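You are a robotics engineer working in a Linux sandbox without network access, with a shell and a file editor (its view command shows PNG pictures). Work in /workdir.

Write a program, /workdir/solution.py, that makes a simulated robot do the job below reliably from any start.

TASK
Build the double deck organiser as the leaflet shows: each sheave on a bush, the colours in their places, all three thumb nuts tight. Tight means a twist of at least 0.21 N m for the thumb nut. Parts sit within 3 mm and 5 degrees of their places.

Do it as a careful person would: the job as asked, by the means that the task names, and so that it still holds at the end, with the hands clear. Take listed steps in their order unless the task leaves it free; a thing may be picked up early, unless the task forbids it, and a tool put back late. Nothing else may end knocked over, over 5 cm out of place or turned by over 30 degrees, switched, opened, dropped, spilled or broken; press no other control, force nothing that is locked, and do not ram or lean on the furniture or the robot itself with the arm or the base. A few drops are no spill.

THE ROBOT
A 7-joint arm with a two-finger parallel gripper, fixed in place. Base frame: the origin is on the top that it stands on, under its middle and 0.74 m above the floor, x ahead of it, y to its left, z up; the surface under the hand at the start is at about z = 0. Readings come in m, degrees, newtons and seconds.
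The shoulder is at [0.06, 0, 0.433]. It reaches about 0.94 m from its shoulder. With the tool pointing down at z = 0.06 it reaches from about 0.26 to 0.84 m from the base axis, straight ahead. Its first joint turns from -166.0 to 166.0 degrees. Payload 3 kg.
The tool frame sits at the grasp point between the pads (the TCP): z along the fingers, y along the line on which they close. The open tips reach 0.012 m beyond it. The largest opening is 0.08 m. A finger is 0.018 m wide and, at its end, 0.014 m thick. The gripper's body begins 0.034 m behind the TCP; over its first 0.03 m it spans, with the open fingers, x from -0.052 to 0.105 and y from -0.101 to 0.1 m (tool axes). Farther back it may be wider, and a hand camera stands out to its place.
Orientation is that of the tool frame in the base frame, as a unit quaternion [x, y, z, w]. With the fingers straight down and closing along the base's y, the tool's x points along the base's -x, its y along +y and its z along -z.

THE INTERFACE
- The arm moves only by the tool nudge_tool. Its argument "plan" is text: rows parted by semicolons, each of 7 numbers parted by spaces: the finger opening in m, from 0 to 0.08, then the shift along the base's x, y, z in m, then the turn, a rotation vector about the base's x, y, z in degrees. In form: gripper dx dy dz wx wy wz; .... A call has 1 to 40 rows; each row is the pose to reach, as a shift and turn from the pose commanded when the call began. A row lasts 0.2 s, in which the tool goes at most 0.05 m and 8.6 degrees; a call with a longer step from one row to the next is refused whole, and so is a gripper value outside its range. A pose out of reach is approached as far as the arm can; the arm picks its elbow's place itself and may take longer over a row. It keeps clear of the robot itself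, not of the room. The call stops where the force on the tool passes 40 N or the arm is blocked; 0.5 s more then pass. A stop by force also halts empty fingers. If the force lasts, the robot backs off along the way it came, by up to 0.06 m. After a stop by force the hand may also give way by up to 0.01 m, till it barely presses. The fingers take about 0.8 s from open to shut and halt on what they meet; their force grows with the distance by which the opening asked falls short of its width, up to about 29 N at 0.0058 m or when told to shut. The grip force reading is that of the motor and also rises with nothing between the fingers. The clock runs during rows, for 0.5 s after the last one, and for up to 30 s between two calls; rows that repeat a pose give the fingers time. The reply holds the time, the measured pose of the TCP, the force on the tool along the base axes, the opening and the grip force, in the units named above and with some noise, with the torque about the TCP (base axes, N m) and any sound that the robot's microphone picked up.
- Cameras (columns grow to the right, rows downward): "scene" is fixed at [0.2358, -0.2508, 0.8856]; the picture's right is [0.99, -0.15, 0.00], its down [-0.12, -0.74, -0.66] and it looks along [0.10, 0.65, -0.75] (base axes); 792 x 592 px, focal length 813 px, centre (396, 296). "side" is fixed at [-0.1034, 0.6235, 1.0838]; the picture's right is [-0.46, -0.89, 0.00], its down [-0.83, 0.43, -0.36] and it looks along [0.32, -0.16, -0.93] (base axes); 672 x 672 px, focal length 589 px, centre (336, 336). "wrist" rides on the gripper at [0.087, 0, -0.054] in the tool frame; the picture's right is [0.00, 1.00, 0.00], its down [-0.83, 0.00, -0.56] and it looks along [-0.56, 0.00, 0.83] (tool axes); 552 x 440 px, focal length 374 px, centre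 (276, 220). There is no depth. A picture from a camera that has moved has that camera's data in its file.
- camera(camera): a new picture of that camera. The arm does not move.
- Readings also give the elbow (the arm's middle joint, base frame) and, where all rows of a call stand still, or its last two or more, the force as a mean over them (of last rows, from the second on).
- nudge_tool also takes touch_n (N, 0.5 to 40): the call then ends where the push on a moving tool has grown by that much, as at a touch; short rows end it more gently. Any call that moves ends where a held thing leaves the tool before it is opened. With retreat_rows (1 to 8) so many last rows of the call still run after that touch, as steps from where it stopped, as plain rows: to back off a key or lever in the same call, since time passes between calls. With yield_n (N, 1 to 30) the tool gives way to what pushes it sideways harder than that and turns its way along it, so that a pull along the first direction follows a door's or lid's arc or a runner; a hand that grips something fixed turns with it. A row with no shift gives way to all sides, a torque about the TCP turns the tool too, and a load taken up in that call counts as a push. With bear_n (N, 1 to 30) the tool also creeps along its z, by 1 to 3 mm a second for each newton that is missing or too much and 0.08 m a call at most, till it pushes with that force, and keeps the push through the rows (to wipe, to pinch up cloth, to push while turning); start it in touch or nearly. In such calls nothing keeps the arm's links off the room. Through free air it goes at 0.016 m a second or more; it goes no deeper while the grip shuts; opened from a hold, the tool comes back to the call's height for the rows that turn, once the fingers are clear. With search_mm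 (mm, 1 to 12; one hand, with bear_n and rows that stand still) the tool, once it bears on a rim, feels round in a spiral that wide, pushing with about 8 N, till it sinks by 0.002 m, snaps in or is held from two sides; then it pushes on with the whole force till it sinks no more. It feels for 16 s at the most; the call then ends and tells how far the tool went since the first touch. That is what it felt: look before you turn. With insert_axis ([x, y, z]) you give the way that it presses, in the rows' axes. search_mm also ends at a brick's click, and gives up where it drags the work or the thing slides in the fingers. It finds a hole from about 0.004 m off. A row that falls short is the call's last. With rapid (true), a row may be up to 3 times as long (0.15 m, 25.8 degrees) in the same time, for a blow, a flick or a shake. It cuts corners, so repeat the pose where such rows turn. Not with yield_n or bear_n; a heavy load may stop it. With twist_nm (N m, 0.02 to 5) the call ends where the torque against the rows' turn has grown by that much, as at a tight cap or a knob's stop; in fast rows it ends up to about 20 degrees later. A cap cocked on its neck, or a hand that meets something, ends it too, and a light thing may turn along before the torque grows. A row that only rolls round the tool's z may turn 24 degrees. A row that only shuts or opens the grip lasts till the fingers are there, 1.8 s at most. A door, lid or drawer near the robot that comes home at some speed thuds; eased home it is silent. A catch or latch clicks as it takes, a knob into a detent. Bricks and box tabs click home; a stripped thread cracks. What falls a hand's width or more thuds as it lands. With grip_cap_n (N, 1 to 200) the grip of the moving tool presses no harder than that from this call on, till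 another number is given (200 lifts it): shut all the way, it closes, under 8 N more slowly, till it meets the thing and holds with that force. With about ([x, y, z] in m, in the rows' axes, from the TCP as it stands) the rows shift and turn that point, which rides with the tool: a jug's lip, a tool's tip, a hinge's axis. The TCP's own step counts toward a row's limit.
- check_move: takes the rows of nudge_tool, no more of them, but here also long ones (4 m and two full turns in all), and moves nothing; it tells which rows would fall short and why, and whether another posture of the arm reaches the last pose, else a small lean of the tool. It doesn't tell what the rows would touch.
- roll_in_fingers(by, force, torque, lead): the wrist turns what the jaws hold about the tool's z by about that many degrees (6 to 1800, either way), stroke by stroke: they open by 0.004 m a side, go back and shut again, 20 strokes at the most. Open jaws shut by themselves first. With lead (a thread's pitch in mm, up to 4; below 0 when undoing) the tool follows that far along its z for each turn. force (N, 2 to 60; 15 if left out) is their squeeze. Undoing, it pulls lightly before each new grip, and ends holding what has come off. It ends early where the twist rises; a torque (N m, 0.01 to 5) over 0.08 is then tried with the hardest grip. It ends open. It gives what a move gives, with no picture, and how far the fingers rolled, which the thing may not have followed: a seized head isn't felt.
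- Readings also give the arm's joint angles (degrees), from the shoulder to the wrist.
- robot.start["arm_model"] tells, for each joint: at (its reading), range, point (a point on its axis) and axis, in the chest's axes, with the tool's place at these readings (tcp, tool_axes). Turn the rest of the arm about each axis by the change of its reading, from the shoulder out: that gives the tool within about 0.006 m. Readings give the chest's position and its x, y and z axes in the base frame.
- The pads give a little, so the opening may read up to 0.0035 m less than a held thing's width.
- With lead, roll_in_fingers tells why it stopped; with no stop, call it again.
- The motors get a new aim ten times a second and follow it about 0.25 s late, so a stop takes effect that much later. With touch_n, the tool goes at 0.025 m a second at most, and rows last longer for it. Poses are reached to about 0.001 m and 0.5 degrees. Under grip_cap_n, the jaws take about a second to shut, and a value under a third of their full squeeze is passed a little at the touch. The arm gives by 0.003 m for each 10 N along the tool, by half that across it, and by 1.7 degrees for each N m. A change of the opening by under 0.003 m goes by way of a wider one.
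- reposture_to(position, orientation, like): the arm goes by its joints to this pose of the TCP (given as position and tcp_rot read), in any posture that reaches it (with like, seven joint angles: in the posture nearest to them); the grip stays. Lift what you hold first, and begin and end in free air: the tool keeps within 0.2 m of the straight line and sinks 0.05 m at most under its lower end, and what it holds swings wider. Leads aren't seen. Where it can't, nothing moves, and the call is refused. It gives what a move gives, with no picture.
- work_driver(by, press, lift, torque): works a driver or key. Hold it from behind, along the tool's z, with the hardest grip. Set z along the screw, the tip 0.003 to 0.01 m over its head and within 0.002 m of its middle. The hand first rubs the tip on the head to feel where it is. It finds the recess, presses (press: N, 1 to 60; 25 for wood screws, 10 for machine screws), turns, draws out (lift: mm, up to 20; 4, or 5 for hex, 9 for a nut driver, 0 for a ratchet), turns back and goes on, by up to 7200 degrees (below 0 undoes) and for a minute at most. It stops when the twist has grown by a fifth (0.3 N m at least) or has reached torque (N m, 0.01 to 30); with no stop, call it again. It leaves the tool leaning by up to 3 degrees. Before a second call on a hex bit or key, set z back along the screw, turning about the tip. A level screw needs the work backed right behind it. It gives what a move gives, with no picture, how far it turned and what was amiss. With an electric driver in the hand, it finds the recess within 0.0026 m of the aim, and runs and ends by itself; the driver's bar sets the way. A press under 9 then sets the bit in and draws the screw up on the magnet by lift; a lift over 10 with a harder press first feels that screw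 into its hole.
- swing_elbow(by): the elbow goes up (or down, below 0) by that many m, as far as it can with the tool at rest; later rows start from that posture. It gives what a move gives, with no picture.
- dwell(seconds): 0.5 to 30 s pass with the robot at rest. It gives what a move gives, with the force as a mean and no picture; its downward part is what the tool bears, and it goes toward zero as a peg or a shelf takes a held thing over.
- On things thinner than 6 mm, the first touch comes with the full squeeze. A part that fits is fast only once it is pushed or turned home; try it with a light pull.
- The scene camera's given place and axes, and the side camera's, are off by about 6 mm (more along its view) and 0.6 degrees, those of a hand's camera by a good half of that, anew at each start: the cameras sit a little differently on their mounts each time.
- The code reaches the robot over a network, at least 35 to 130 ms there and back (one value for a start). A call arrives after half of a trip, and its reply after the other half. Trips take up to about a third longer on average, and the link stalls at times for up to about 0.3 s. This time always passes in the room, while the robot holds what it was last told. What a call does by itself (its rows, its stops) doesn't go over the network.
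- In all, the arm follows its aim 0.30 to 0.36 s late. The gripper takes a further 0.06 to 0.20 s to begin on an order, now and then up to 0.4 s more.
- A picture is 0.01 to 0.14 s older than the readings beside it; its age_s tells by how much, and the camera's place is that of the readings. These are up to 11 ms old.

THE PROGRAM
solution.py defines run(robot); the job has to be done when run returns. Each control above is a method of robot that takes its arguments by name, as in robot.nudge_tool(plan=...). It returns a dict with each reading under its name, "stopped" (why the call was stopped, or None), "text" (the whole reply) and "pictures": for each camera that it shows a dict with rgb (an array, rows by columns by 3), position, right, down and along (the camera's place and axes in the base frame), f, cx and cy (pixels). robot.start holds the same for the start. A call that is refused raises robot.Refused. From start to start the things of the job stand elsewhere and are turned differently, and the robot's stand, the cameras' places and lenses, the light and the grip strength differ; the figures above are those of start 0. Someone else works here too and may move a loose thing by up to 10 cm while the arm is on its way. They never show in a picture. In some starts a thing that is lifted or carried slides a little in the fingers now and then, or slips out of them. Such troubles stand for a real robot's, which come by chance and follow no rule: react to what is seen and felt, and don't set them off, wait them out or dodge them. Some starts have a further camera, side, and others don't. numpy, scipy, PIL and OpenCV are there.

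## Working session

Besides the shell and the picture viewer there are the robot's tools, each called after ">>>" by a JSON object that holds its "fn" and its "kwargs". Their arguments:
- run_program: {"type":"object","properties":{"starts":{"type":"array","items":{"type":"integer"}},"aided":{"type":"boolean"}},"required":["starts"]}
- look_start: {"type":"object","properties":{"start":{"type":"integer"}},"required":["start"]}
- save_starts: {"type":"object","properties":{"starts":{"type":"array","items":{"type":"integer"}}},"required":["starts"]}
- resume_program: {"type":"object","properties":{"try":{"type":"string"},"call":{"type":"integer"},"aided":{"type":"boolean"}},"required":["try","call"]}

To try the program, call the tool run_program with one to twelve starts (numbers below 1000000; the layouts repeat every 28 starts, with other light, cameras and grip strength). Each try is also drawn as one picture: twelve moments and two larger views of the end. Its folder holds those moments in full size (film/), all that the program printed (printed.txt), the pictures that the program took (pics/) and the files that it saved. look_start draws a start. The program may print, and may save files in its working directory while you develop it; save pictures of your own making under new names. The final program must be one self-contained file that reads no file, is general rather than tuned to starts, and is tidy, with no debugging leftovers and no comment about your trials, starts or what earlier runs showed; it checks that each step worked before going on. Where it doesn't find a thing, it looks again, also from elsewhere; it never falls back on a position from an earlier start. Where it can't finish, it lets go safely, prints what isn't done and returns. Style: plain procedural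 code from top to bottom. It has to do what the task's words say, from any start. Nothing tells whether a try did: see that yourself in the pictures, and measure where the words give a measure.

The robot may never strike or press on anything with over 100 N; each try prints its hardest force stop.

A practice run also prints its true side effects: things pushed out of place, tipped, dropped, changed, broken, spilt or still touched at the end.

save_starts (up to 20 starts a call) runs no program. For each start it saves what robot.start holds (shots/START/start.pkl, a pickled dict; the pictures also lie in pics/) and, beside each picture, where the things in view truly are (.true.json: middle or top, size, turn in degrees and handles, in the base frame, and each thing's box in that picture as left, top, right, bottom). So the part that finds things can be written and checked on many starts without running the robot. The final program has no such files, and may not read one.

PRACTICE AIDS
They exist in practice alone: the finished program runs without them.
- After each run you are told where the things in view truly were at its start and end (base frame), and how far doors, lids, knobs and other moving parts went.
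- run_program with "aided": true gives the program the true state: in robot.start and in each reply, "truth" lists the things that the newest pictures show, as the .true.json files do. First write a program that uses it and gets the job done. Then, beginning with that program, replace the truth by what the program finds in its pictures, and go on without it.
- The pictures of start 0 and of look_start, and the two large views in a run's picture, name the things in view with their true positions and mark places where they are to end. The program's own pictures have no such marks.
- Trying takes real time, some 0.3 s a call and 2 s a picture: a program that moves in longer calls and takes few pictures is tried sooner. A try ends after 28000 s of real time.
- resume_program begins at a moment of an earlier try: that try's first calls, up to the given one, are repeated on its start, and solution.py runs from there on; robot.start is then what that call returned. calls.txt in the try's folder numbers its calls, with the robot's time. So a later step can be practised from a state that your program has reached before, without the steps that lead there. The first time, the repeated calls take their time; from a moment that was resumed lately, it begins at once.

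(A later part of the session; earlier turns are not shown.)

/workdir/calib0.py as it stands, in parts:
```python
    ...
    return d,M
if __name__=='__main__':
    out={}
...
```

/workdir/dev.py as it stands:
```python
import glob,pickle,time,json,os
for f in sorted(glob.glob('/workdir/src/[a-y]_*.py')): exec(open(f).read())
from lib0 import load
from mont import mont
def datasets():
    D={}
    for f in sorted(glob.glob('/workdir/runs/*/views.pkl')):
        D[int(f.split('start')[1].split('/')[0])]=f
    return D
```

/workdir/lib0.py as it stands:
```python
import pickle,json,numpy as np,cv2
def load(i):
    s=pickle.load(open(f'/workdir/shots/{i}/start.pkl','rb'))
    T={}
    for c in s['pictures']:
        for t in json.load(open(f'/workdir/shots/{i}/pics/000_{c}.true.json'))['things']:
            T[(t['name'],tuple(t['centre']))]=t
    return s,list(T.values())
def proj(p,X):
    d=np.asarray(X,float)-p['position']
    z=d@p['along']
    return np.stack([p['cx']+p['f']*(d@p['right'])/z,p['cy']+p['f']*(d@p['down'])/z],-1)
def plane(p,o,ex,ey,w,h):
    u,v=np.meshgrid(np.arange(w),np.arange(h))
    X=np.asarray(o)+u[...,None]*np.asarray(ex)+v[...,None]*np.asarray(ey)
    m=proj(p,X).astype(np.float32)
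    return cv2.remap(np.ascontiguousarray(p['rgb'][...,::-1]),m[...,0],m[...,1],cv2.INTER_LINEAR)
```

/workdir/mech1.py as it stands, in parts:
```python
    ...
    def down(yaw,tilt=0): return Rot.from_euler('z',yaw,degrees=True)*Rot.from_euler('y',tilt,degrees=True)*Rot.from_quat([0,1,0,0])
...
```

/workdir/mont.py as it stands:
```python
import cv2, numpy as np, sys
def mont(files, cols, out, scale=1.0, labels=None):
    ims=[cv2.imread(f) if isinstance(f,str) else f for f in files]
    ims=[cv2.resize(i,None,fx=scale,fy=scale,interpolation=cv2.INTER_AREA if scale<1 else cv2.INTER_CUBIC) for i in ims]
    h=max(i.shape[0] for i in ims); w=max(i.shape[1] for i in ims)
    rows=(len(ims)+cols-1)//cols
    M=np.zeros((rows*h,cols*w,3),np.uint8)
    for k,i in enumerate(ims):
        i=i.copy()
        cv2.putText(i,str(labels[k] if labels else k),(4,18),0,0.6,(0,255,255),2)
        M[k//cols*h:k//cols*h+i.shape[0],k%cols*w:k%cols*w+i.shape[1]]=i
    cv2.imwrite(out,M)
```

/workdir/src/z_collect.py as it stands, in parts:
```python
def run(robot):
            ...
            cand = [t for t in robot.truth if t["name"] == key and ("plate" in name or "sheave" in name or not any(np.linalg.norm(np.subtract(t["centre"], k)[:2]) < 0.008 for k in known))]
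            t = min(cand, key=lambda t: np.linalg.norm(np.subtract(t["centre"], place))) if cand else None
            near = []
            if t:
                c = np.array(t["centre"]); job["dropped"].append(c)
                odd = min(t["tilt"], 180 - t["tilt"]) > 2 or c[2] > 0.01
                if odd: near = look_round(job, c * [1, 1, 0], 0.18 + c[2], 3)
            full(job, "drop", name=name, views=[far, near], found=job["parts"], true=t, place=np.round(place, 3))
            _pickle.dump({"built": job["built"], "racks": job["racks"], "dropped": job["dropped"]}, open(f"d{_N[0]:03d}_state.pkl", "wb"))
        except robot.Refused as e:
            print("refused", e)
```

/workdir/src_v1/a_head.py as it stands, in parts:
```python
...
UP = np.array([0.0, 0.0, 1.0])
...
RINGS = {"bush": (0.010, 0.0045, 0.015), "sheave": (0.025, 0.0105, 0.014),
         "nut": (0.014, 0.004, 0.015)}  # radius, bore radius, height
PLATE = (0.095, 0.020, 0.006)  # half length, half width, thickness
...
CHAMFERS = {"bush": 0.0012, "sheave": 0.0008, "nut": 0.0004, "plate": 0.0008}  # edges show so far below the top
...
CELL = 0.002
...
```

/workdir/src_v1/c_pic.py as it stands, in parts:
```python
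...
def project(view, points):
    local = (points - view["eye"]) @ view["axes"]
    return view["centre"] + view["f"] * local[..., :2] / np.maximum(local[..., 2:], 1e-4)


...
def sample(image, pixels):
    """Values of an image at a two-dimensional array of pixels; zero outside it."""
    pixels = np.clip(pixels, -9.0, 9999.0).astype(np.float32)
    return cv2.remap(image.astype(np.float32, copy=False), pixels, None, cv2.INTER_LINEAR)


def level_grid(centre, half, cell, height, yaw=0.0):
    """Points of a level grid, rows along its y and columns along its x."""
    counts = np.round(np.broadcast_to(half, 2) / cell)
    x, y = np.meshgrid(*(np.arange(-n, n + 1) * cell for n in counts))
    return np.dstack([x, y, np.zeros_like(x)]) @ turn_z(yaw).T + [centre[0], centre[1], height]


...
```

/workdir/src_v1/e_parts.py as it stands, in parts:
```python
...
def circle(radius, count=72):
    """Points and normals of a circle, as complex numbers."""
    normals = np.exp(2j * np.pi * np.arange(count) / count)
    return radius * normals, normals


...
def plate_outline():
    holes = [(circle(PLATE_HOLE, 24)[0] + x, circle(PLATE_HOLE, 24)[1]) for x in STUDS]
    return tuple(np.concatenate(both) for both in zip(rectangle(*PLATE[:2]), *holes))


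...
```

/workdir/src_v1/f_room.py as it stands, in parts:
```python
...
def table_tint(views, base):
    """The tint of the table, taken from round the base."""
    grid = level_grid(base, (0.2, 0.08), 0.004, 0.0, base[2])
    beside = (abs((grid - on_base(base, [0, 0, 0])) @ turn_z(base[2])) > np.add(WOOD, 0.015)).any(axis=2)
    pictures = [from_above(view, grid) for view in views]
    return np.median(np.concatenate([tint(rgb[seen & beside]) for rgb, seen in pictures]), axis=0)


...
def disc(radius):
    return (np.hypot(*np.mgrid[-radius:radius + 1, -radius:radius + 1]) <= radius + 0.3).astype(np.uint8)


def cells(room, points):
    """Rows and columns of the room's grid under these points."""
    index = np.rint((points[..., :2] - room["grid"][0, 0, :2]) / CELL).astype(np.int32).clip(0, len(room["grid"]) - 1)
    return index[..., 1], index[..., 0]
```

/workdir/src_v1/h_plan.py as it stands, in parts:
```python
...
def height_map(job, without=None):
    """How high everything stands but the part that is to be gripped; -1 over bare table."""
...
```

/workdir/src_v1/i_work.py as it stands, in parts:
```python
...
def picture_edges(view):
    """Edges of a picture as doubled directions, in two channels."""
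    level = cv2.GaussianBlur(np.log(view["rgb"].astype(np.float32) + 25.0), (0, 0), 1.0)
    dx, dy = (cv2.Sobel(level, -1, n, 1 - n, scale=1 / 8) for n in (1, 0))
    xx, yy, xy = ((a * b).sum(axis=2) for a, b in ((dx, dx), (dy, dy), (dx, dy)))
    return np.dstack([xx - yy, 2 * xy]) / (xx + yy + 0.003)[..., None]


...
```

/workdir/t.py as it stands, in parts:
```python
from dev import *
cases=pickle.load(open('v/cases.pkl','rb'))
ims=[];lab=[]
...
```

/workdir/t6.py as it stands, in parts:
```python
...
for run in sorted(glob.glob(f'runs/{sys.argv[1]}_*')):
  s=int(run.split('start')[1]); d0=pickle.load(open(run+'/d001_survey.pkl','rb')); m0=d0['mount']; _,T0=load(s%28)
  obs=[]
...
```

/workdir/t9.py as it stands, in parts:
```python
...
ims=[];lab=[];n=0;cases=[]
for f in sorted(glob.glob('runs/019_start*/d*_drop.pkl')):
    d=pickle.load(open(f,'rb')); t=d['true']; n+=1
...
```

View /workdir/v/m.png

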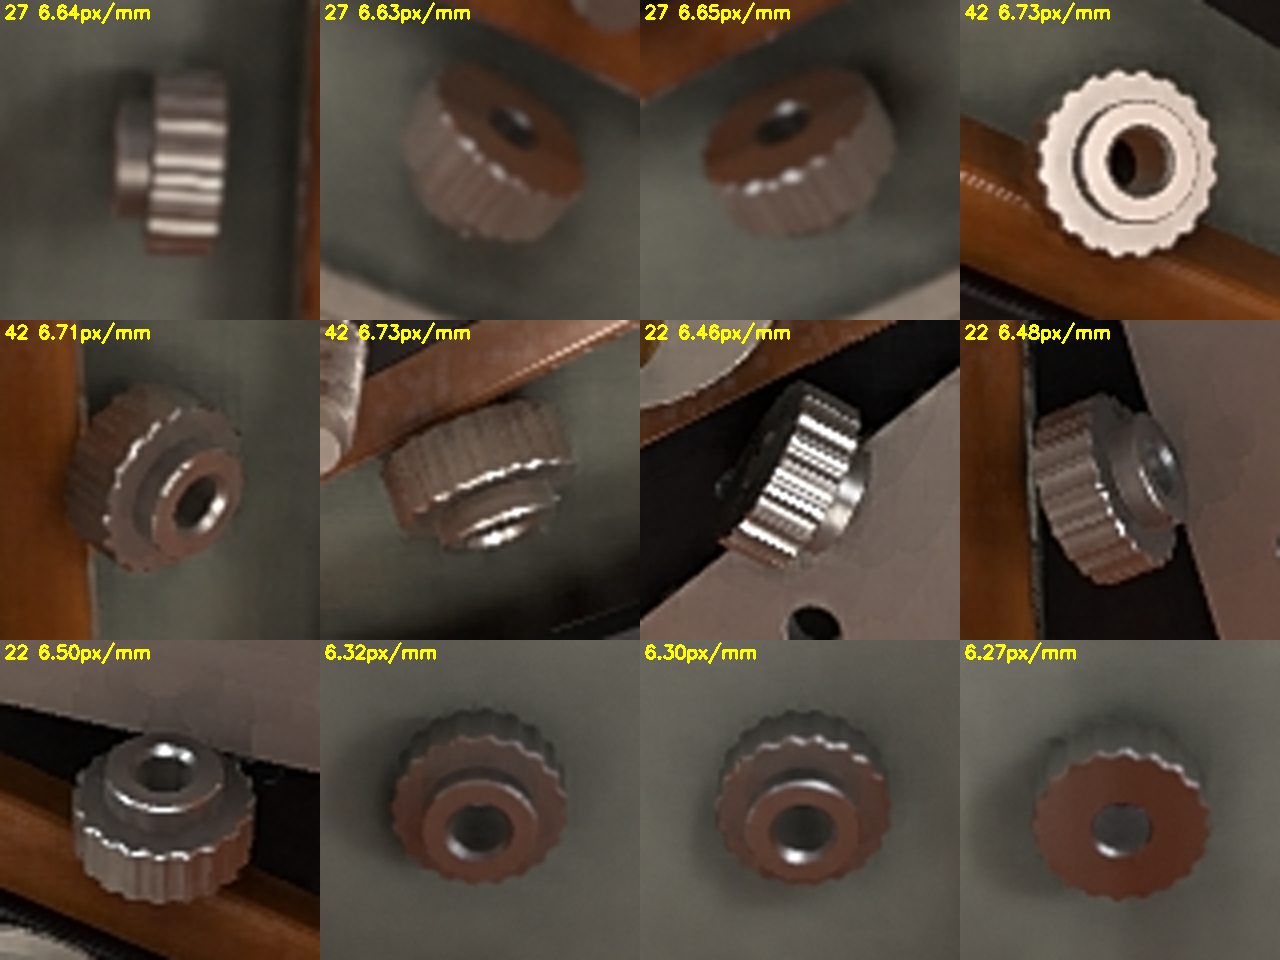

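```bash
cd /workdir
cat > f1.py <<'E'
from dev import *
COLLAR = (0.009, 0.005)
def hgt(kind): return PLATE[2] if kind == "plate" else RINGS[kind][2]
def edge_model(kind, side):
    top = hgt(kind) / 2 - CHAMFERS[kind]
    if kind == "plate":
        lines, flanks = [(*plate_outline(), top)], np.zeros((0, 3))
    else:
        radius, bore, _ = RINGS[kind]
        near, far, inner = top, -top, radius
        if kind == "nut":
            near, far, inner = (top, COLLAR[1] - top, radius) if side > 0 else (top - COLLAR[1], -top, COLLAR[0])
        rim, normals = circle(radius - 0.0004, 24)
        lines = [(*circle(bore + 0.0002, 24), top), (*circle(inner - 0.0004, 18), top), (rim, normals, near), (rim[normals.real > 0.1], normals[normals.real > 0.1], far)]
        flanks = np.array([[0.0, y, z] for y in (-radius, radius) for z in np.linspace(near, far, 6)[1:-1]])
    points = np.concatenate([*(np.column_stack([p.real, p.imag, np.full(len(p), z)]) for p, _, z in lines), flanks])
    tangents = np.concatenate([*(np.column_stack([-n.imag, n.real, 0 * n.real]) for _, n, _ in lines), UP + 0 * flanks])
    return np.float32([points, tangents])

def edge_match(view, kind, places, axes, blur=0.0):
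    if "edges" not in view:
        view["edges"] = picture_edges(view)
    field = cv2.GaussianBlur(view["edges"], (0, 0), blur) if blur else view["edges"]
    eye = view["eye"] - places
    side = np.where((eye * axes[..., 2]).sum(axis=1) > 0, 1, -1)
    z = axes[..., 2] * side[:, None]
    y = np.cross(z, axes[..., 0] if kind == "plate" else eye)
    y /= np.linalg.norm(y, axis=1, keepdims=True)
    frames = np.float32(np.stack([np.cross(y, z), y, z], axis=1) @ view["axes"])
    model = np.array([edge_model(kind, -1), edge_model(kind, 1)])[(side > 0) * 1]
    points, tangents = model[:, 0] @ frames - np.float32(eye @ view["axes"])[:, None], model[:, 1] @ frames
    flat = points[..., :2] / points[..., 2:].clip(1e-4)
    run = tangents[..., :2] - flat * tangents[..., 2:]
    u, v = run[..., 0], run[..., 1]
    length = np.hypot(u, v) + 1e-6
    pixels = np.float32(view["centre"]) + np.float32(view["f"]) * flat
    seen, field = sample(view["free"], pixels), sample(field, pixels)
    return (seen * (field[..., 0] * (v * v - u * u) - field[..., 1] * 2 * u * v) / length).sum(axis=1), (seen * length).sum(axis=1)

def pose_scores(views, kind, places, axes, blur=0.0):
    out = []
    for n in range(0, len(places), 4000):
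        s, w = np.sum([edge_match(v, kind, places[n:n + 4000], axes[n:n + 4000], blur) for v in views], axis=0)
        out.append(s / w.clip(50 * min(len(views),2)))
    return np.concatenate(out)

def best_fits(views, kind, places, axes, keep=40, B=1.5):
    chance = np.random.default_rng(0)
    order = np.argsort(-pose_scores(views, kind, places, axes, B))
    places, axes = places[order], axes[order]
    _, first = np.unique(np.column_stack([places / 0.01, 1.5 * axes[..., 2]]).round(), axis=0, return_index=True)
    places, axes = places[np.sort(first)[:keep]], axes[np.sort(first)[:keep]]
    lever = np.array([0.02, 0.09, 0.09]) if kind == "plate" else RINGS[kind][0]
    for spread in 0.003 * 0.78 ** np.arange(14):
        steps = chance.normal(size=(len(places), 100, 6)) * spread * (chance.random((len(places), 100, 6)) < 0.5)
        steps[:, 0] = 0.0
        if kind == "plate": steps[..., 0] *= 3
        moved = places[:, None] + steps[..., :3] @ axes.transpose(0, 2, 1)
        turned = axes[:, None] @ Rotation.from_rotvec((steps[..., 3:] / lever).reshape(-1, 3)).as_matrix().reshape(-1, 100, 3, 3)
        scores = pose_scores(views, kind, moved.reshape(-1, 3), turned.reshape(-1, 3, 3), B * (spread > 0.0012)).reshape(-1, 100)
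        best = np.arange(len(places)), scores.argmax(axis=1)
        places, axes = moved[best], turned[best]
    order = np.argsort(-scores[best])
    return places[order], axes[order], scores[best][order]

def roundness(view, height):
    if "edges" not in view:
        view["edges"] = picture_edges(view)
    s = 0.008 * view["f"] / height
    e = view["edges"] * view["free"][..., None]
    return cv2.GaussianBlur(np.linalg.norm(e, axis=2), (0, 0), s) - np.linalg.norm(cv2.GaussianBlur(e, (0, 0), s), axis=2)

def random_axes(kind, n, yaw, chance):
    if kind == "plate":
        a = chance.normal(size=(n, 3)) * [15, 10, 30] * np.column_stack([np.ones(n), chance.random((n, 2)) ** 2]) + [yaw, 0, 0]
        return Rotation.from_euler("ZYX", a, degrees=True).as_matrix()
    a = np.column_stack([chance.uniform(0, 360, n), chance.uniform(0, 180, n)])
    return Rotation.from_euler("ZY", a, degrees=True).as_matrix()

def mkjob(f):
    d = pickle.load(open(f, 'rb')); S = pickle.load(open(f.rsplit('/', 1)[0] + '/d001_survey.pkl', 'rb'))
    st = pickle.load(open(f.replace('drop.pkl', 'state.pkl'), 'rb'))
    room = S['room']; room['grid'] = level_grid(S['base'], .66, CELL, 0)
    return d, st, {"room": room, "base": S['base'], "parts": d['found'], "built": st['built'], "racks": st['racks'], "tint": table_tint(S['views'][0] + S['views'][1], S['base'])}

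if __name__ == "__main__":
    import sys
    np.set_printoptions(suppress=True, precision=3)
    cases = pickle.load(open('v/cases.pkl', 'rb'))
    for k in range(int(sys.argv[1]), len(cases), int(sys.argv[2])):
        d, st, job = mkjob(cases[k]); far, near = d['views']; t = d['true']; c = np.array(t['centre']); kind = d['name'].split()[-1]
        chance = np.random.default_rng(1); t0 = time.time()
        known = [p['at'] + hgt(p['kind']) / 2 * UP for p in job['parts']] + st['dropped'][:-1] + [b.mean(axis=0) for b in st['built'][5:]]
        known = np.array(known)
        half = 0.07 if kind == "plate" else 0.26
        grid = level_grid(d['place'], half, 0.004, 0.0).reshape(-1, 3)
        heights = height_map(job)
        top = cv2.dilate(heights.clip(0), disc(15))
        ok = job['room']['open'][cells(job['room'], grid)]
        grid = grid[ok]
        vox = (grid[:, None] + np.arange(hgt(kind) / 2, 0.09, 0.004)[:, None] * UP)
        good = vox[..., 2] < top[cells(job['room'], grid)][:, None] + (0.02 if kind == "plate" else RINGS[kind][0] + 0.004)
        if kind != "plate":
            r = []
            for v in far:
                px = project(v, vox); r.append(np.where(sample(v['free'], px) > 0.99, sample(roundness(v, np.linalg.norm(v['eye'] - [*d['place'][:2], 0])), px), np.nan))
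            r = np.array(r); cnt = np.isfinite(r).sum(axis=0)
            r = np.nan_to_num(r, nan=9).min(axis=0) * (cnt > 1)
            vox, r = vox[good], r[good]
            r[np.linalg.norm(vox[:, None] - known, axis=2).min(axis=1) < 0.012] = 0
            order = np.argsort(-r); vox = vox[order]
            rank = np.argmax(np.linalg.norm(vox - c, axis=1) < 0.005)
            vox = vox[:8000]
        else:
            vox = vox[good]; rank = 0
        n = 200000
        P, A, S = best_fits(far, kind, vox[chance.integers(len(vox), size=n)] + chance.uniform(-.002, .002, (n, 3)), random_axes(kind, n, job['base'][2], chance))
        keep = np.linalg.norm(P[:, None] - known, axis=2).min(axis=1) > (0.004 if kind == "plate" else 0.009)
        P, A, S = P[keep], A[keep], S[keep]
        err = np.linalg.norm(P - c, axis=1); t1 = time.time()
        hit = err < 0.008
        n = 20000
        P2, A2, S2 = best_fits(near, kind, c + [0.003, -0.002, 0] + chance.uniform(-.01, .01, (n, 3)), random_axes(kind, n, t['yaw'], chance), 12)
        print(k, d['name'][:6], 'tilt', t['tilt'], 'seedrank', rank, 'true %.2f false %.2f' % (S[hit].max(initial=0), S[~hit].max(initial=0)), 'OK' if hit[0] else 'MISS',
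              '| near %.2f' % S2[0], np.round(1e3 * (P2[0] - c)).astype(int), 'tilt %.0f' % np.degrees(np.arccos(A2[0, 2, 2])), 't %.0f %.0f' % (t1 - t0, time.time() - t1), flush=True)
E
export OMP_NUM_THREADS=1 OPENBLAS_NUM_THREADS=1; (python3 f1.py 0 2 > /tmp/a.txt 2>&1 & python3 f1.py 1 2 > /tmp/b.txt 2>&1; wait); sort -n /tmp/a.txt /tmp/b.txt
```

```text
0 middle tilt 177 seedrank 0 true 0.87 false 0.56 OK | near 0.84 [0 0 0] tilt 3 t 21 3
1 bush tilt 94 seedrank 1114 true 0.52 false 0.64 MISS | near 0.54 [ 0 -1  1] tilt 96 t 9 1
2 black  tilt 0 seedrank 1878 true 0.77 false 0.52 OK | near 0.79 [-1  0  0] tilt 2 t 9 2
3 nut tilt 0 seedrank 150 true 0.73 false 0.56 OK | near 0.65 [ 0  0 -1] tilt 5 t 9 1
4 cover  tilt 0 seedrank 0 true 0.65 false 0.46 OK | near 0.64 [ 0 -1 -1] tilt 0 t 21 3
5 middle tilt 0 seedrank 0 true 0.73 false 0.51 OK | near 0.74 [0 0 0] tilt 0 t 22 3
6 bush tilt 90 seedrank 0 true 0.65 false 0.71 MISS | near 0.55 [-2  3 -1] tilt 66 t 9 1
7 yellow tilt 0 seedrank 3007 true 0.85 false 0.51 OK | near 0.85 [0 0 0] tilt 178 t 10 1
8 bush tilt 0 seedrank 7 true 0.74 false 0.65 OK | near 0.79 [ 0 -1 -1] tilt 3 t 9 2
9 black  tilt 180 seedrank 2282 true 0.76 false 0.83 MISS | near 0.75 [ 0 -1  0] tilt 0 t 9 1
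10 nut tilt 0 seedrank 319 true 0.91 false 0.70 OK | near 0.85 [ 0 -1 -1] tilt 1 t 15 2
11 bush tilt 180 seedrank 1 true 0.84 false 0.71 OK | near 0.86 [ 0  0 -1] tilt 177 t 8 1
12 middle tilt 0 seedrank 0 true 0.84 false 0.64 OK | near 0.84 [1 0 0] tilt 0 t 32 5
13 red sh tilt 29 seedrank 5910 true 0.85 false 0.53 OK | near 0.83 [0 0 0] tilt 150 t 14 2
14 bush tilt 90 seedrank 9 true 0.57 false 0.69 MISS | near 0.53 [ 4 -2 -1] tilt 115 t 16 2
15 nut tilt 0 seedrank 34 true 0.92 false 0.65 OK | near 0.82 [ 1  0 -1] tilt 3 t 15 2
16 nut tilt 94 seedrank 96133 true 0.00 false 0.68 MISS | near 0.57 [ 1  2 -1] tilt 89 t 11 1
17 bush tilt 90 seedrank 9 true 0.00 false 0.70 MISS | near 0.59 [1 0 1] tilt 93 t 15 2
18 middle tilt 11 seedrank 0 true 0.91 false 0.71 OK | near 0.86 [1 0 0] tilt 11 t 19 3
19 bush tilt 90 seedrank 78 true 0.63 false 0.72 MISS | near 0.60 [-1  0  0] tilt 91 t 16 2
20 blue s tilt 179 seedrank 1627 true 0.84 false 0.58 OK | near 0.87 [ 0  0 -1] tilt 178 t 9 1
21 yellow tilt 26 seedrank 8840 true 0.91 false 0.86 OK | near 0.87 [0 0 0] tilt 27 t 15 1
22 nut tilt 95 seedrank 46 true 0.58 false 0.73 MISS | near 0.56 [1 0 1] tilt 95 t 8 1
23 yellow tilt 0 seedrank 1428 true 0.84 false 0.65 OK | near 0.82 [0 0 0] tilt 178 t 9 1
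24 middle tilt 0 seedrank 0 true 0.83 false 0.65 OK | near 0.82 [-1  0  0] tilt 1 t 23 4
25 bush tilt 90 seedrank 0 true 0.56 false 0.68 MISS | near 0.54 [ 1  0 -1] tilt 79 t 8 1
26 bush tilt 90 seedrank 75 true 0.49 false 0.64 MISS | near 0.47 [ 0 -5  7] tilt 117 t 10 2
27 nut tilt 90 seedrank 1173 true 0.00 false 0.68 MISS | near 0.53 [ 0  0 -1] tilt 93 t 9 1
28 nut tilt 0 seedrank 44 true 0.78 false 0.61 OK | near 0.80 [ 0  0 -1] tilt 5 t 12 2
29 blue s tilt 23 seedrank 2099 true 0.83 false 0.51 OK | near 0.83 [0 0 0] tilt 157 t 9 1
30 red sh tilt 19 seedrank 2253 true 0.73 false 0.00 OK | near 0.72 [-1  0  0] tilt 162 t 10 1
31 middle tilt 0 seedrank 0 true 0.84 false 0.74 OK | near 0.80 [0 0 0] tilt 0 t 24 3
32 yellow tilt 50 seedrank 12527 true 0.00 false 0.53 MISS | near 0.79 [ 0 -1  1] tilt 48 t 11 2
33 black  tilt 51 seedrank 9716 true 0.75 false 0.58 OK | near 0.79 [0 0 0] tilt 50 t 11 1
34 bush tilt 90 seedrank 44 true 0.55 false 0.68 MISS | near 0.49 [0 1 4] tilt 127 t 10 2
35 middle tilt 0 seedrank 0 true 0.86 false 0.75 OK | near 0.81 [-1  0  0] tilt 0 t 27 3
36 green  tilt 129 seedrank 4720 true 0.63 false 0.63 MISS | near 0.56 [-1 -1  0] tilt 130 t 10 1
37 bush tilt 11 seedrank 7 true 0.72 false 0.70 OK | near 0.76 [-1  0  0] tilt 170 t 12 1
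38 yellow tilt 154 seedrank 12150 true 0.86 false 0.66 OK | near 0.88 [0 0 0] tilt 27 t 9 1
39 blue s tilt 90 seedrank 12681 true 0.00 false 0.65 MISS | near 0.63 [-1 -1 -1] tilt 91 t 10 1
40 bush tilt 0 seedrank 4 true 0.70 false 0.71 MISS | near 0.73 [ 0  0 -1] tilt 178 t 10 1
41 bush tilt 0 seedrank 3 true 0.83 false 0.81 OK | near 0.85 [ 0  0 -1] tilt 179 t 9 1
42 nut tilt 137 seedrank 1208 true 0.63 false 0.68 MISS | near 0.62 [0 0 0] tilt 142 t 9 1
43 bush tilt 90 seedrank 3 true 0.66 false 0.66 OK | near 0.65 [ 0  1 -1] tilt 83 t 11 2
44 red sh tilt 39 seedrank 361 true 0.87 false 0.84 OK | near 0.83 [0 0 0] tilt 142 t 9 1
45 white  tilt 19 seedrank 1760 true 0.91 false 0.71 OK | near 0.88 [0 0 1] tilt 20 t 10 1
46 yellow tilt 0 seedrank 395 true 0.90 false 0.00 OK | near 0.89 [0 0 0] tilt 180 t 9 1
```

```bash
cd /workdir; ls; wc -l src/*; cat mk.sh; cat src/a_head.py src/b_move.py
```

```text
__pycache__
base0.npy
base1.npy
base13.npy
base19.npy
base3.npy
base7.npy
cal.pkl
calib0.py
dev.py
f1.py
lib0.py
lib1.py
mech1.py
mk.sh
mont.py
pics
runs
shots
solution.py
src
src_v1
start0
t.py
t2.py
t3.py
t4.py
t5.py
t6.py
t7.py
t8.py
t9.py
v
   68 src/a_head.py
  108 src/b_move.py
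   86 src/c_pic.py
  126 src/d_cal.py
  145 src/e_parts.py
  212 src/f_room.py
   51 src/g_survey.py
  196 src/h_plan.py
  480 src/i_work.py
   51 src/z_collect.py
   42 src/z_dev.py
   42 src/z_probe.py
 1607 total
#!/bin/bash
cd /workdir; cat src/[a-y]_*.py src/z_dev.py > solution.py; python3 -m py_compile solution.py && python3 -m pyflakes solution.py 2>/dev/null; wc -l solution.py
"""Build the double deck organiser: bushes, sheaves, two plates and three thumb nuts.

The wrist camera finds the base, the parts and what stands in the way. Each part is
looked at closely, gripped, felt onto its stud and checked before the next one.
Lengths are in metres and angles in degrees. A pose is (x, y, z, yaw, tilt): the tool
points down, turned by yaw, and leans by tilt about the line on which the fingers close.
"""
import cv2
import numpy as np
from scipy import ndimage
from scipy.optimize import least_squares, linear_sum_assignment
from scipy.spatial.transform import Rotation

UP = np.array([0.0, 0.0, 1.0])

# The base, in its own frame: x along the studs toward the orange label.
WOOD = (0.119, 0.039, 0.016)  # half length, half width, top
BED = (0.0946, 0.0246, 0.022)
BED_EDGE = (0.0178, 0.0203)  # heights of its outline on a side that faces the camera, and on one that does not
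LABEL_X = 0.108
STUDS = (0.062, 0.0, -0.062)
STUD_TOP = 0.080

CAMERA_IN_TOOL = np.array([0.0866, 0.0, -0.0532])
CAMERA_AXES = np.array([[0.0, -0.8262, -0.5634], [1.0, 0.0, 0.0], [0.0, -0.5634, 0.8262]])
YAW_RANGE = (-100.0, 190.0)  # what the last joint allows, counted from the tool's bearing
HIGH, NEAR = 0.40, 0.36  # height and radius at which the arm may swing before it knows the room

WIDE_LOOKS = ((-0.42, 0.14, 0.45, -30, 5), (-0.33, 0.17, 0.45, -5, 3), (-0.28, 0.06, 0.46, -10, 20), (-0.12, -0.19, 0.46, 0, 25),
              (0.10, -0.20, 0.46, 0, 25), (0.10, 0.03, 0.46, 0, 25), (-0.12, 0.03, 0.46, 0, 25),
              (0.0, 0.17, 0.44, 10, 0), (0.14, -0.16, 0.45, 90, 12), (-0.04, -0.16, 0.46, 175, 15),
              (0.14, 0.0, 0.45, 80, 12))
CLOSE_LOOKS = ((0.0, 0.0, 0.30, 90, 15), (-0.02, 0.0, 0.22, 90, 10), (0.0, 0.0, 0.22, 45, 5),
               (0.0, 0.0, 0.24, 0, 25), (0.0, 0.0, 0.22, -40, 5), (0.0, 0.0, 0.19, -85, 0), (0.0, 0.0, 0.19, 95, 0))

RINGS = {"bush": (0.010, 0.0045, 0.015), "sheave": (0.025, 0.0105, 0.014),
         "nut": (0.014, 0.004, 0.015)}  # radius, bore radius, height
PLATE = (0.095, 0.020, 0.006)  # half length, half width, thickness
PLATE_HOLE = 0.005
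CHAMFERS = {"bush": 0.0012, "sheave": 0.0008, "nut": 0.0004, "plate": 0.0008}  # edges show so far below the top
RACK_TOP = 0.014
HUES = {"red": 0.0, "yellow": 45.0, "green": 135.0, "blue": 215.0}
CELL = 0.002
BOARD_TOP = 0.29
STAND = ((-0.20, -0.13, 0.06), (0.135, 0.20, 0.10))  # corners of the slab under the robot
WALL_GAP = 0.011  # from the table's edge to the wall behind it
WORK_AREA = (0.43, 0.48)  # how far from the base its parts can lie

# The hand, in the tool's frame: corners of boxes, and how thick a finger is up from its tip.
HAND = (((-0.022, -0.104, -0.100), (0.022, 0.101, -0.035)), ((-0.032, -0.075, -0.100), (0.032, 0.075, -0.060)),
        ((-0.052, -0.016, -0.085), (-0.030, 0.016, -0.045)), ((0.030, -0.012, -0.100), (0.090, 0.012, -0.075)),
        ((-0.030, -0.085, -0.150), (0.030, -0.040, -0.105)))
CAMERA_BODY = ((-0.016, -0.011, -0.030), (0.016, 0.013, -0.002))
FINGER = ((0.012, 0.016), (0.0, 0.019), (-0.012, 0.023), (-0.024, 0.026))
TIP = 0.012
SHOULDER = np.array([0.06, 0.0, 0.433])
MARGINS = (0.002, 0.004, 0.006, 0.008, 0.012)
HOVER = 0.085
TILTS = (0, 6, -6, 12, -12, 18, -18, 25, -25, 35, 45)

# From the leaflet: each layer's parts from the orange label on, and the height at which they sit.
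LAYERS = ((("bush",) * 3, 0.022), (("red sheave", "white sheave", "green sheave"), 0.022), (("middle plate",), 0.037),
          (("bush",) * 3, 0.043), (("yellow sheave", "blue sheave", "black sheave"), 0.043), (("cover plate",), 0.058),
          (("nut",) * 3, 0.064))
LOWEST_TCP = STUD_TOP - 0.0335  # keeps the palm off the stud
NUT_START = 0.072
PITCH = 1.25
TIGHTEN, PROOF = 0.30, 0.26  # twists with which a nut is tightened and then tried


# ---------------------------------------------------------------- moving the arm

def turn_z(angle):
    return Rotation.from_euler("z", angle, degrees=True).as_matrix()


def tool_axes(pose):
    """Rotation matrix of the tool at a pose, or matrices at an array of poses."""
    angles = np.asarray(pose)[..., 3:5] + [0.0, 180.0]
    return Rotation.from_euler("ZY", angles, degrees=True).as_matrix()


def bearing(point):
    return np.degrees(np.arctan2(point[1], point[0]))


def wrap(angle):
    return (angle + 180.0) % 360.0 - 180.0


def yaw_within_range(yaw, point):
    """The same yaw, counted so that the last joint stays nearest to its middle."""
    middle = bearing(point) + np.mean(YAW_RANGE)
    return middle + wrap(yaw - middle)


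def shifted(pose, shift):
    return np.r_[pose[:3] + shift, pose[3:]]


def measured_axes(job):
    return Rotation.from_quat(job["reading"]["tcp_rot"]).as_matrix()


def adopt_measured_pose(job):
    """After a stop the commanded pose is no longer the one asked for."""
    reading = job["reading"]
    axes = measured_axes(job)
    yaw = bearing(axes[:, 1]) - 90.0
    by_joint = bearing(reading["position"]) - reading["joint angles"][6]
    tilt = np.degrees(np.arctan2(axes[2, 0], -axes[2, 2]))
    job["pose"] = np.r_[reading["position"], by_joint + wrap(yaw - by_joint), tilt]
    job["axes"] = axes
    job["settled"] = 1


def between(start, goal, shares):
    """Poses on the way from start to goal; long ways bend round the robot's stand."""
    shares = np.asarray(shares)[:, None]
    poses = start + shares * (goal - start)
    ends = np.array([[np.hypot(*p[:2]), np.radians(bearing(p))] for p in (start, goal)])
    if abs(ends[1, 1] - ends[0, 1]) > 0.35:
        radius, angle = (ends[0] + shares * (ends[1] - ends[0])).T
        poses[:, 0], poses[:, 1] = radius * np.cos(angle), radius * np.sin(angle)
    return poses


def plan_text(job, poses):
    turns = Rotation.from_matrix(tool_axes(poses) @ job["axes"].T).as_rotvec(degrees=True)
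    rows = np.column_stack([np.full(len(poses), job["opening"]), poses[:, :3] - job["pose"][:3], turns])
    return ";".join(" ".join(f"{value:.5f}" for value in row) for row in rows)


def send(job, poses, **options):
    """Run one call of rows. True if it ran to its end."""
    reading = job["robot"].nudge_tool(plan=plan_text(job, poses), **options)
    job["reading"] = reading
    miss = np.array(reading["position"]) - poses[-1, :3]
    if reading["stopped"] or "out of reach" in reading["text"]:
        adopt_measured_pose(job)
        return False
    moved = np.linalg.norm(poses[-1] - job["pose"]) > 1e-6
    job["pose"], job["axes"] = poses[-1].copy(), tool_axes(poses[-1])
    if moved and np.linalg.norm(reading["force"]) < 3.0 and np.linalg.norm(miss) < 0.008:
        job["settled"] = min(job["settled"] + 1, 6)
        job["pose"][:3] += miss / job["settled"]
    return True


def move(job, goal, step=0.04, **options):
    """Go to a pose, starting and ending softly. True if nothing stopped the arm."""
    start = job["pose"].copy()
    way = between(start, goal, np.linspace(0, 1, 9))
    length = np.linalg.norm(np.diff(way[:, :3], axis=0), axis=1).max() * 8
    turn = np.linalg.norm(goal[3:] - start[3:])
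    count = int(max(2, np.ceil(1.5 * max(length / step, turn / 7.5))))
    shares = np.arange(1, count + 1) / count
    poses = between(start, goal, shares ** 2 * (3 - 2 * shares))
    calls = int(np.ceil(max(count / 38, turn / 110)))
    return all(send(job, rows, **options) for rows in np.array_split(poses, calls))


def set_fingers(job, opening):
    job["opening"] = opening
    send(job, job["pose"][None])
    return job["reading"]["opening"]


def reachable(job, waypoints):
    """Ask the arm whether it can follow these poses from where it is."""
    ends = [job["pose"], *waypoints]
    poses = []
    for start, goal in zip(ends, ends[1:]):
        count = 1 + int(max(np.linalg.norm(goal[:3] - start[:3]) / 0.15, abs(goal[3] - start[3]) / 50))
        poses.extend(between(start, goal, np.arange(1, count + 1) / count))
    return "would fall short" not in job["robot"].check_move(plan=plan_text(job, np.array(poses)))
```

```bash
cd /workdir; cat src/c_pic.py src/d_cal.py
```

```text
# ---------------------------------------------------------------- pictures

def take_view(job):
    """A wrist picture with the tool's pose; the lower corners show only the fingers."""
    picture = job["robot"].camera(camera="wrist")["pictures"]["wrist"]
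    axes = np.column_stack([picture["right"], picture["down"], picture["along"]])
    rgb = np.ascontiguousarray(picture["rgb"])
    height, width = rgb.shape[:2]
    rows, columns = np.mgrid[:height, :width]
    gap = 0.27 * width * job["reading"]["opening"] / 0.08 - 0.05 * width
    fingers = (rows > 0.70 * height) & (abs(columns - picture["cx"]) > gap)
    view = {"rgb": rgb, "f": picture["f"], "centre": np.array([picture["cx"], picture["cy"]]),
            "tcp": np.array(job["reading"]["position"]), "free": ~fingers,
            "tool": Rotation.from_matrix(axes @ CAMERA_AXES.T).as_matrix()}
    return place_camera(view, job["mount"])


def place_camera(view, mount):
    """Set the camera's place and axes from the tool's pose and the mount's error."""
    view["eye"] = view["tcp"] + view["tool"] @ (CAMERA_IN_TOOL + mount[:3])
    view["axes"] = view["tool"] @ CAMERA_AXES @ cv2.Rodrigues(np.array(mount[3:6]))[0]
    return view


def project(view, points):
    local = (points - view["eye"]) @ view["axes"]
    return view["centre"] + view["f"] * local[..., :2] / np.maximum(local[..., 2:], 1e-4)


def rays(view, pixels):
    local = np.column_stack([(pixels - view["centre"]) / view["f"], np.ones(len(pixels))])
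    return local @ view["axes"].T / np.linalg.norm(local, axis=1)[:, None]


def sample(image, pixels):
    """Values of an image at a two-dimensional array of pixels; zero outside it."""
    pixels = np.clip(pixels, -9.0, 9999.0).astype(np.float32)
    return cv2.remap(image.astype(np.float32, copy=False), pixels, None, cv2.INTER_LINEAR)


def level_grid(centre, half, cell, height, yaw=0.0):
    """Points of a level grid, rows along its y and columns along its x."""
    counts = np.round(np.broadcast_to(half, 2) / cell)
    x, y = np.meshgrid(*(np.arange(-n, n + 1) * cell for n in counts))
    return np.dstack([x, y, np.zeros_like(x)]) @ turn_z(yaw).T + [centre[0], centre[1], height]


def from_above(view, grid):
    """The picture laid onto a grid, and where on the grid it shows anything."""
    pixels = project(view, grid)
    return sample(view["rgb"], pixels), sample(view["free"], pixels) > 0.99


def redness(rgb):
    return (rgb[..., 0] - rgb[..., 1]) / (rgb[..., 0] + rgb[..., 1] + 20.0)


def box_mean(image, half, cell):
    size = tuple(2 * int(round(h / cell)) + 1 for h in half)
    return cv2.blur(image, size, borderType=cv2.BORDER_CONSTANT), size[0] * size[1]


def band_mean(image, inner, outer, cell):
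    (a, small), (b, large) = box_mean(image, inner, cell), box_mean(image, outer, cell)
    return (b * large - a * small) / (large - small)


def spot_base(view, centre, half, yaws, cell):
    """Best match for a dark bed in a wooden frame: (score, x, y, yaw)."""
    best = (-1.0, 0.0, 0.0, 0.0)
    for yaw in yaws:
        grid = level_grid(centre, half, cell, 0.018, yaw)
        rgb, seen = from_above(view, grid)
        if not seen.any():
            continue
        grey = rgb.mean(axis=2)
        wood = np.clip((redness(rgb) - np.median(redness(rgb)[seen]).clip(0, 0.06) - 0.08) / 0.1, 0, 1) * seen
        dark = np.clip((0.75 - grey / np.percentile(grey[seen], 70)) / 0.25, 0, 1) * (1 - wood) * seen
        score = (band_mean(wood, (0.098, 0.027), (0.117, 0.037), cell)
                 * abs(box_mean(dark, (0.092, 0.021), cell)[0]) ** 0.5
                 * (1 - band_mean(np.maximum(wood, ~seen), (0.122, 0.043), (0.134, 0.055), cell)))
        row, column = np.unravel_index(score.argmax(), score.shape)
        best = max(best, (float(score[row, column]), *grid[row, column, :2], yaw))
    return best


# ---------------------------------------------------------------- camera mount and base

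def match_features(views):
    """Features seen in two views each, as (view, view, pixels, pixels)."""
    sift = cv2.SIFT_create(900, contrastThreshold=0.02, enable_precise_upscale=True)
    found = []
    for view in views:
        points, looks = sift.detectAndCompute(cv2.cvtColor(view["rgb"], cv2.COLOR_RGB2GRAY),
                                              view["free"].astype(np.uint8))
        if len(points) > 10:
            found.append((view, np.array([point.pt for point in points]), looks))
    matches = []
    for n, (first, pixels1, looks1) in enumerate(found):
        for second, pixels2, looks2 in found[:n]:
            pairs = [(a.queryIdx, a.trainIdx) for a, b in cv2.BFMatcher().knnMatch(looks1, looks2, k=2)
                     if a.distance < 0.7 * b.distance]
            if len(pairs) > 5:
                i, j = np.array(pairs).T
                miss, points = cross_rays([(first, second, pixels1[i], pixels2[j])])
                good = (abs(miss) < 25) & (points[:, 2] > -0.05) & (points[:, 2] < 0.33)
                matches.append((first, second, pixels1[i[good]], pixels2[j[good]]))
    return matches


def cross_rays(matches):
    """For each match: by how many pixels its two rays miss each other, and where they meet."""
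    misses, points = [], []
    for first, second, pixels1, pixels2 in matches:
        a, b, baseline = rays(first, pixels1), rays(second, pixels2), second["eye"] - first["eye"]
        normal = np.cross(a, b)
        sine = np.linalg.norm(normal, axis=1) + 1e-9
        reach_a, reach_b = ((np.cross(baseline, ray) * normal).sum(axis=1) / sine ** 2 for ray in (b, a))
        misses.append(normal @ baseline / sine / np.hypot(reach_a, reach_b) * first["f"])
        points.append(first["eye"] + a * reach_a[:, None])
    return np.concatenate(misses), np.concatenate(points)


def on_base(base, points):
    return np.asarray(points) @ turn_z(base[2]).T + [base[0], base[1], 0.0]


def bed_outline(view, base):
    """Points of the bed's outline as this view sees it, and the same a little farther out."""
    eye = (view["eye"] - [base[0], base[1], 0.0]) @ turn_z(base[2])
    points, outward = [], []
    for axis, count in ((0, 10), (1, 24)):
        for sign in (-1, 1):
            side = np.zeros((count, 3))
            side[:, axis] = sign * BED[axis]
            side[:, 1 - axis] = np.linspace(-1, 1, count) * (BED[1 - axis] - 0.004)
            side[:, 2] = BED_EDGE[0] if sign * eye[axis] > BED[axis] else BED_EDGE[1]
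            points.append(side)
            outward.append(side + sign * 0.001 * np.eye(3)[axis])
    return on_base(base, np.concatenate(points)), on_base(base, np.concatenate(outward))


def edge_normals(view, points, outward):
    """Pixels of points on level edges, and the unit normals of those edges in the picture."""
    pixels = project(view, points)
    along = project(view, points + np.cross(UP, outward - points)) - pixels
    normals = along[:, ::-1] * [1, -1] / np.linalg.norm(along, axis=1)[:, None]
    return pixels, normals * np.sign(((project(view, outward) - pixels) * normals).sum(axis=1))[:, None]


def steepest(rises, steps):
    """Where each row of rises peaks, to a fraction of a step, and how high."""
    at = rises[:, 1:-1].argmax(axis=1) + 1
    before, peak, after = (rises[np.arange(len(at)), at + n] for n in (-1, 0, 1))
    fraction = np.clip(0.5 * (before - after) / np.minimum(before - 2 * peak + after, -1e-6), -1, 1)
    return steps[at] + fraction * (steps[1] - steps[0]), peak


def find_bed_edges(view, base, reach):
    """Where the dark bed gives way to wood, near to where its outline is expected."""
    pixels, normals = edge_normals(view, *bed_outline(view, base))
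    steps = np.arange(-reach - 1.5, reach + 1.6, 0.5)
    lines = pixels[:, None] + steps[:, None] * normals[:, None]
    red = sample(view["rgb"][..., 0], lines)
    rises = (red[:, 4:] - red[:, :-4]) / (red[:, 4:] + red[:, :-4] + 200.0)
    offsets, strength = steepest(rises, steps[2:-2])
    good = (strength > 0.05) & (sample(view["free"], lines).min(axis=1) > 0.99)
    return good, pixels + offsets[:, None] * normals, normals


def calibrate(views, matches, base):
    """Fit the error of the camera's mount and the base's pose to all views together."""
    scale = np.array([0.005] * 3 + [0.01] * 3)

    def feature_misses(mount):
        for view in views:
            place_camera(view, mount)
        return np.r_[cross_rays(matches)[0], 0.3 * mount / scale]

    def all_misses(values):
        misses = [0.5 * feature_misses(values[:6])]
        for view, (good, pixels, normals) in zip(views, edges):
            expected = project(view, bed_outline(view, values[6:9])[0])
            misses.append((((pixels - expected) * normals).sum(axis=1) - values[9])[good])
        return np.concatenate(misses)

    mount = np.zeros(6)
    for tolerance in (3.0, 1.0, 0.3):
        mount = least_squares(feature_misses, mount, loss="cauchy", f_scale=tolerance, x_scale=scale, ftol=1e-4).x
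    feature_misses(mount)
    spots = np.array([spot_base(view, base, 0.16, base[2] + np.arange(-3, 3.1), 0.001) for view in views[-5:]])
    values = np.r_[mount, np.median(spots[spots[:, 0] > 0.6 * spots[:, 0].max(), 1:], axis=0), 0.0]
    for reach in (6.0, 3.0, 2.0):
        edges = [find_bed_edges(view, values[6:9], reach) for view in views]
        values = least_squares(all_misses, values, loss="cauchy", f_scale=reach / 8, ftol=1e-5,
                               x_scale=np.r_[scale, 0.005, 0.005, 1.0, 1.0]).x
    misses = all_misses(values)[len(feature_misses(values[:6])):]
    return values[:6], values[6:9], np.count_nonzero(abs(misses) < 0.7)


def face_label(views, base):
    """The base's pose with its x toward the end that bears the orange label."""
    vote = 0.0
    for view in views:
        ends = [from_above(view, level_grid(on_base(base, [x, 0, 0]), (0.005, 0.016), 0.001, WOOD[2], base[2]))
                for x in (LABEL_X, -LABEL_X)]
        if all(seen.all() for _, seen in ends):
            first, second = (np.median(rgb[..., 0] - rgb[..., 2]) for rgb, _ in ends)
            vote += np.clip((first - second) / (abs(first) + abs(second) + 1.0), -0.1, 0.1)
    return base + [0.0, 0.0, 0.0 if vote > 0 else 180.0]
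```

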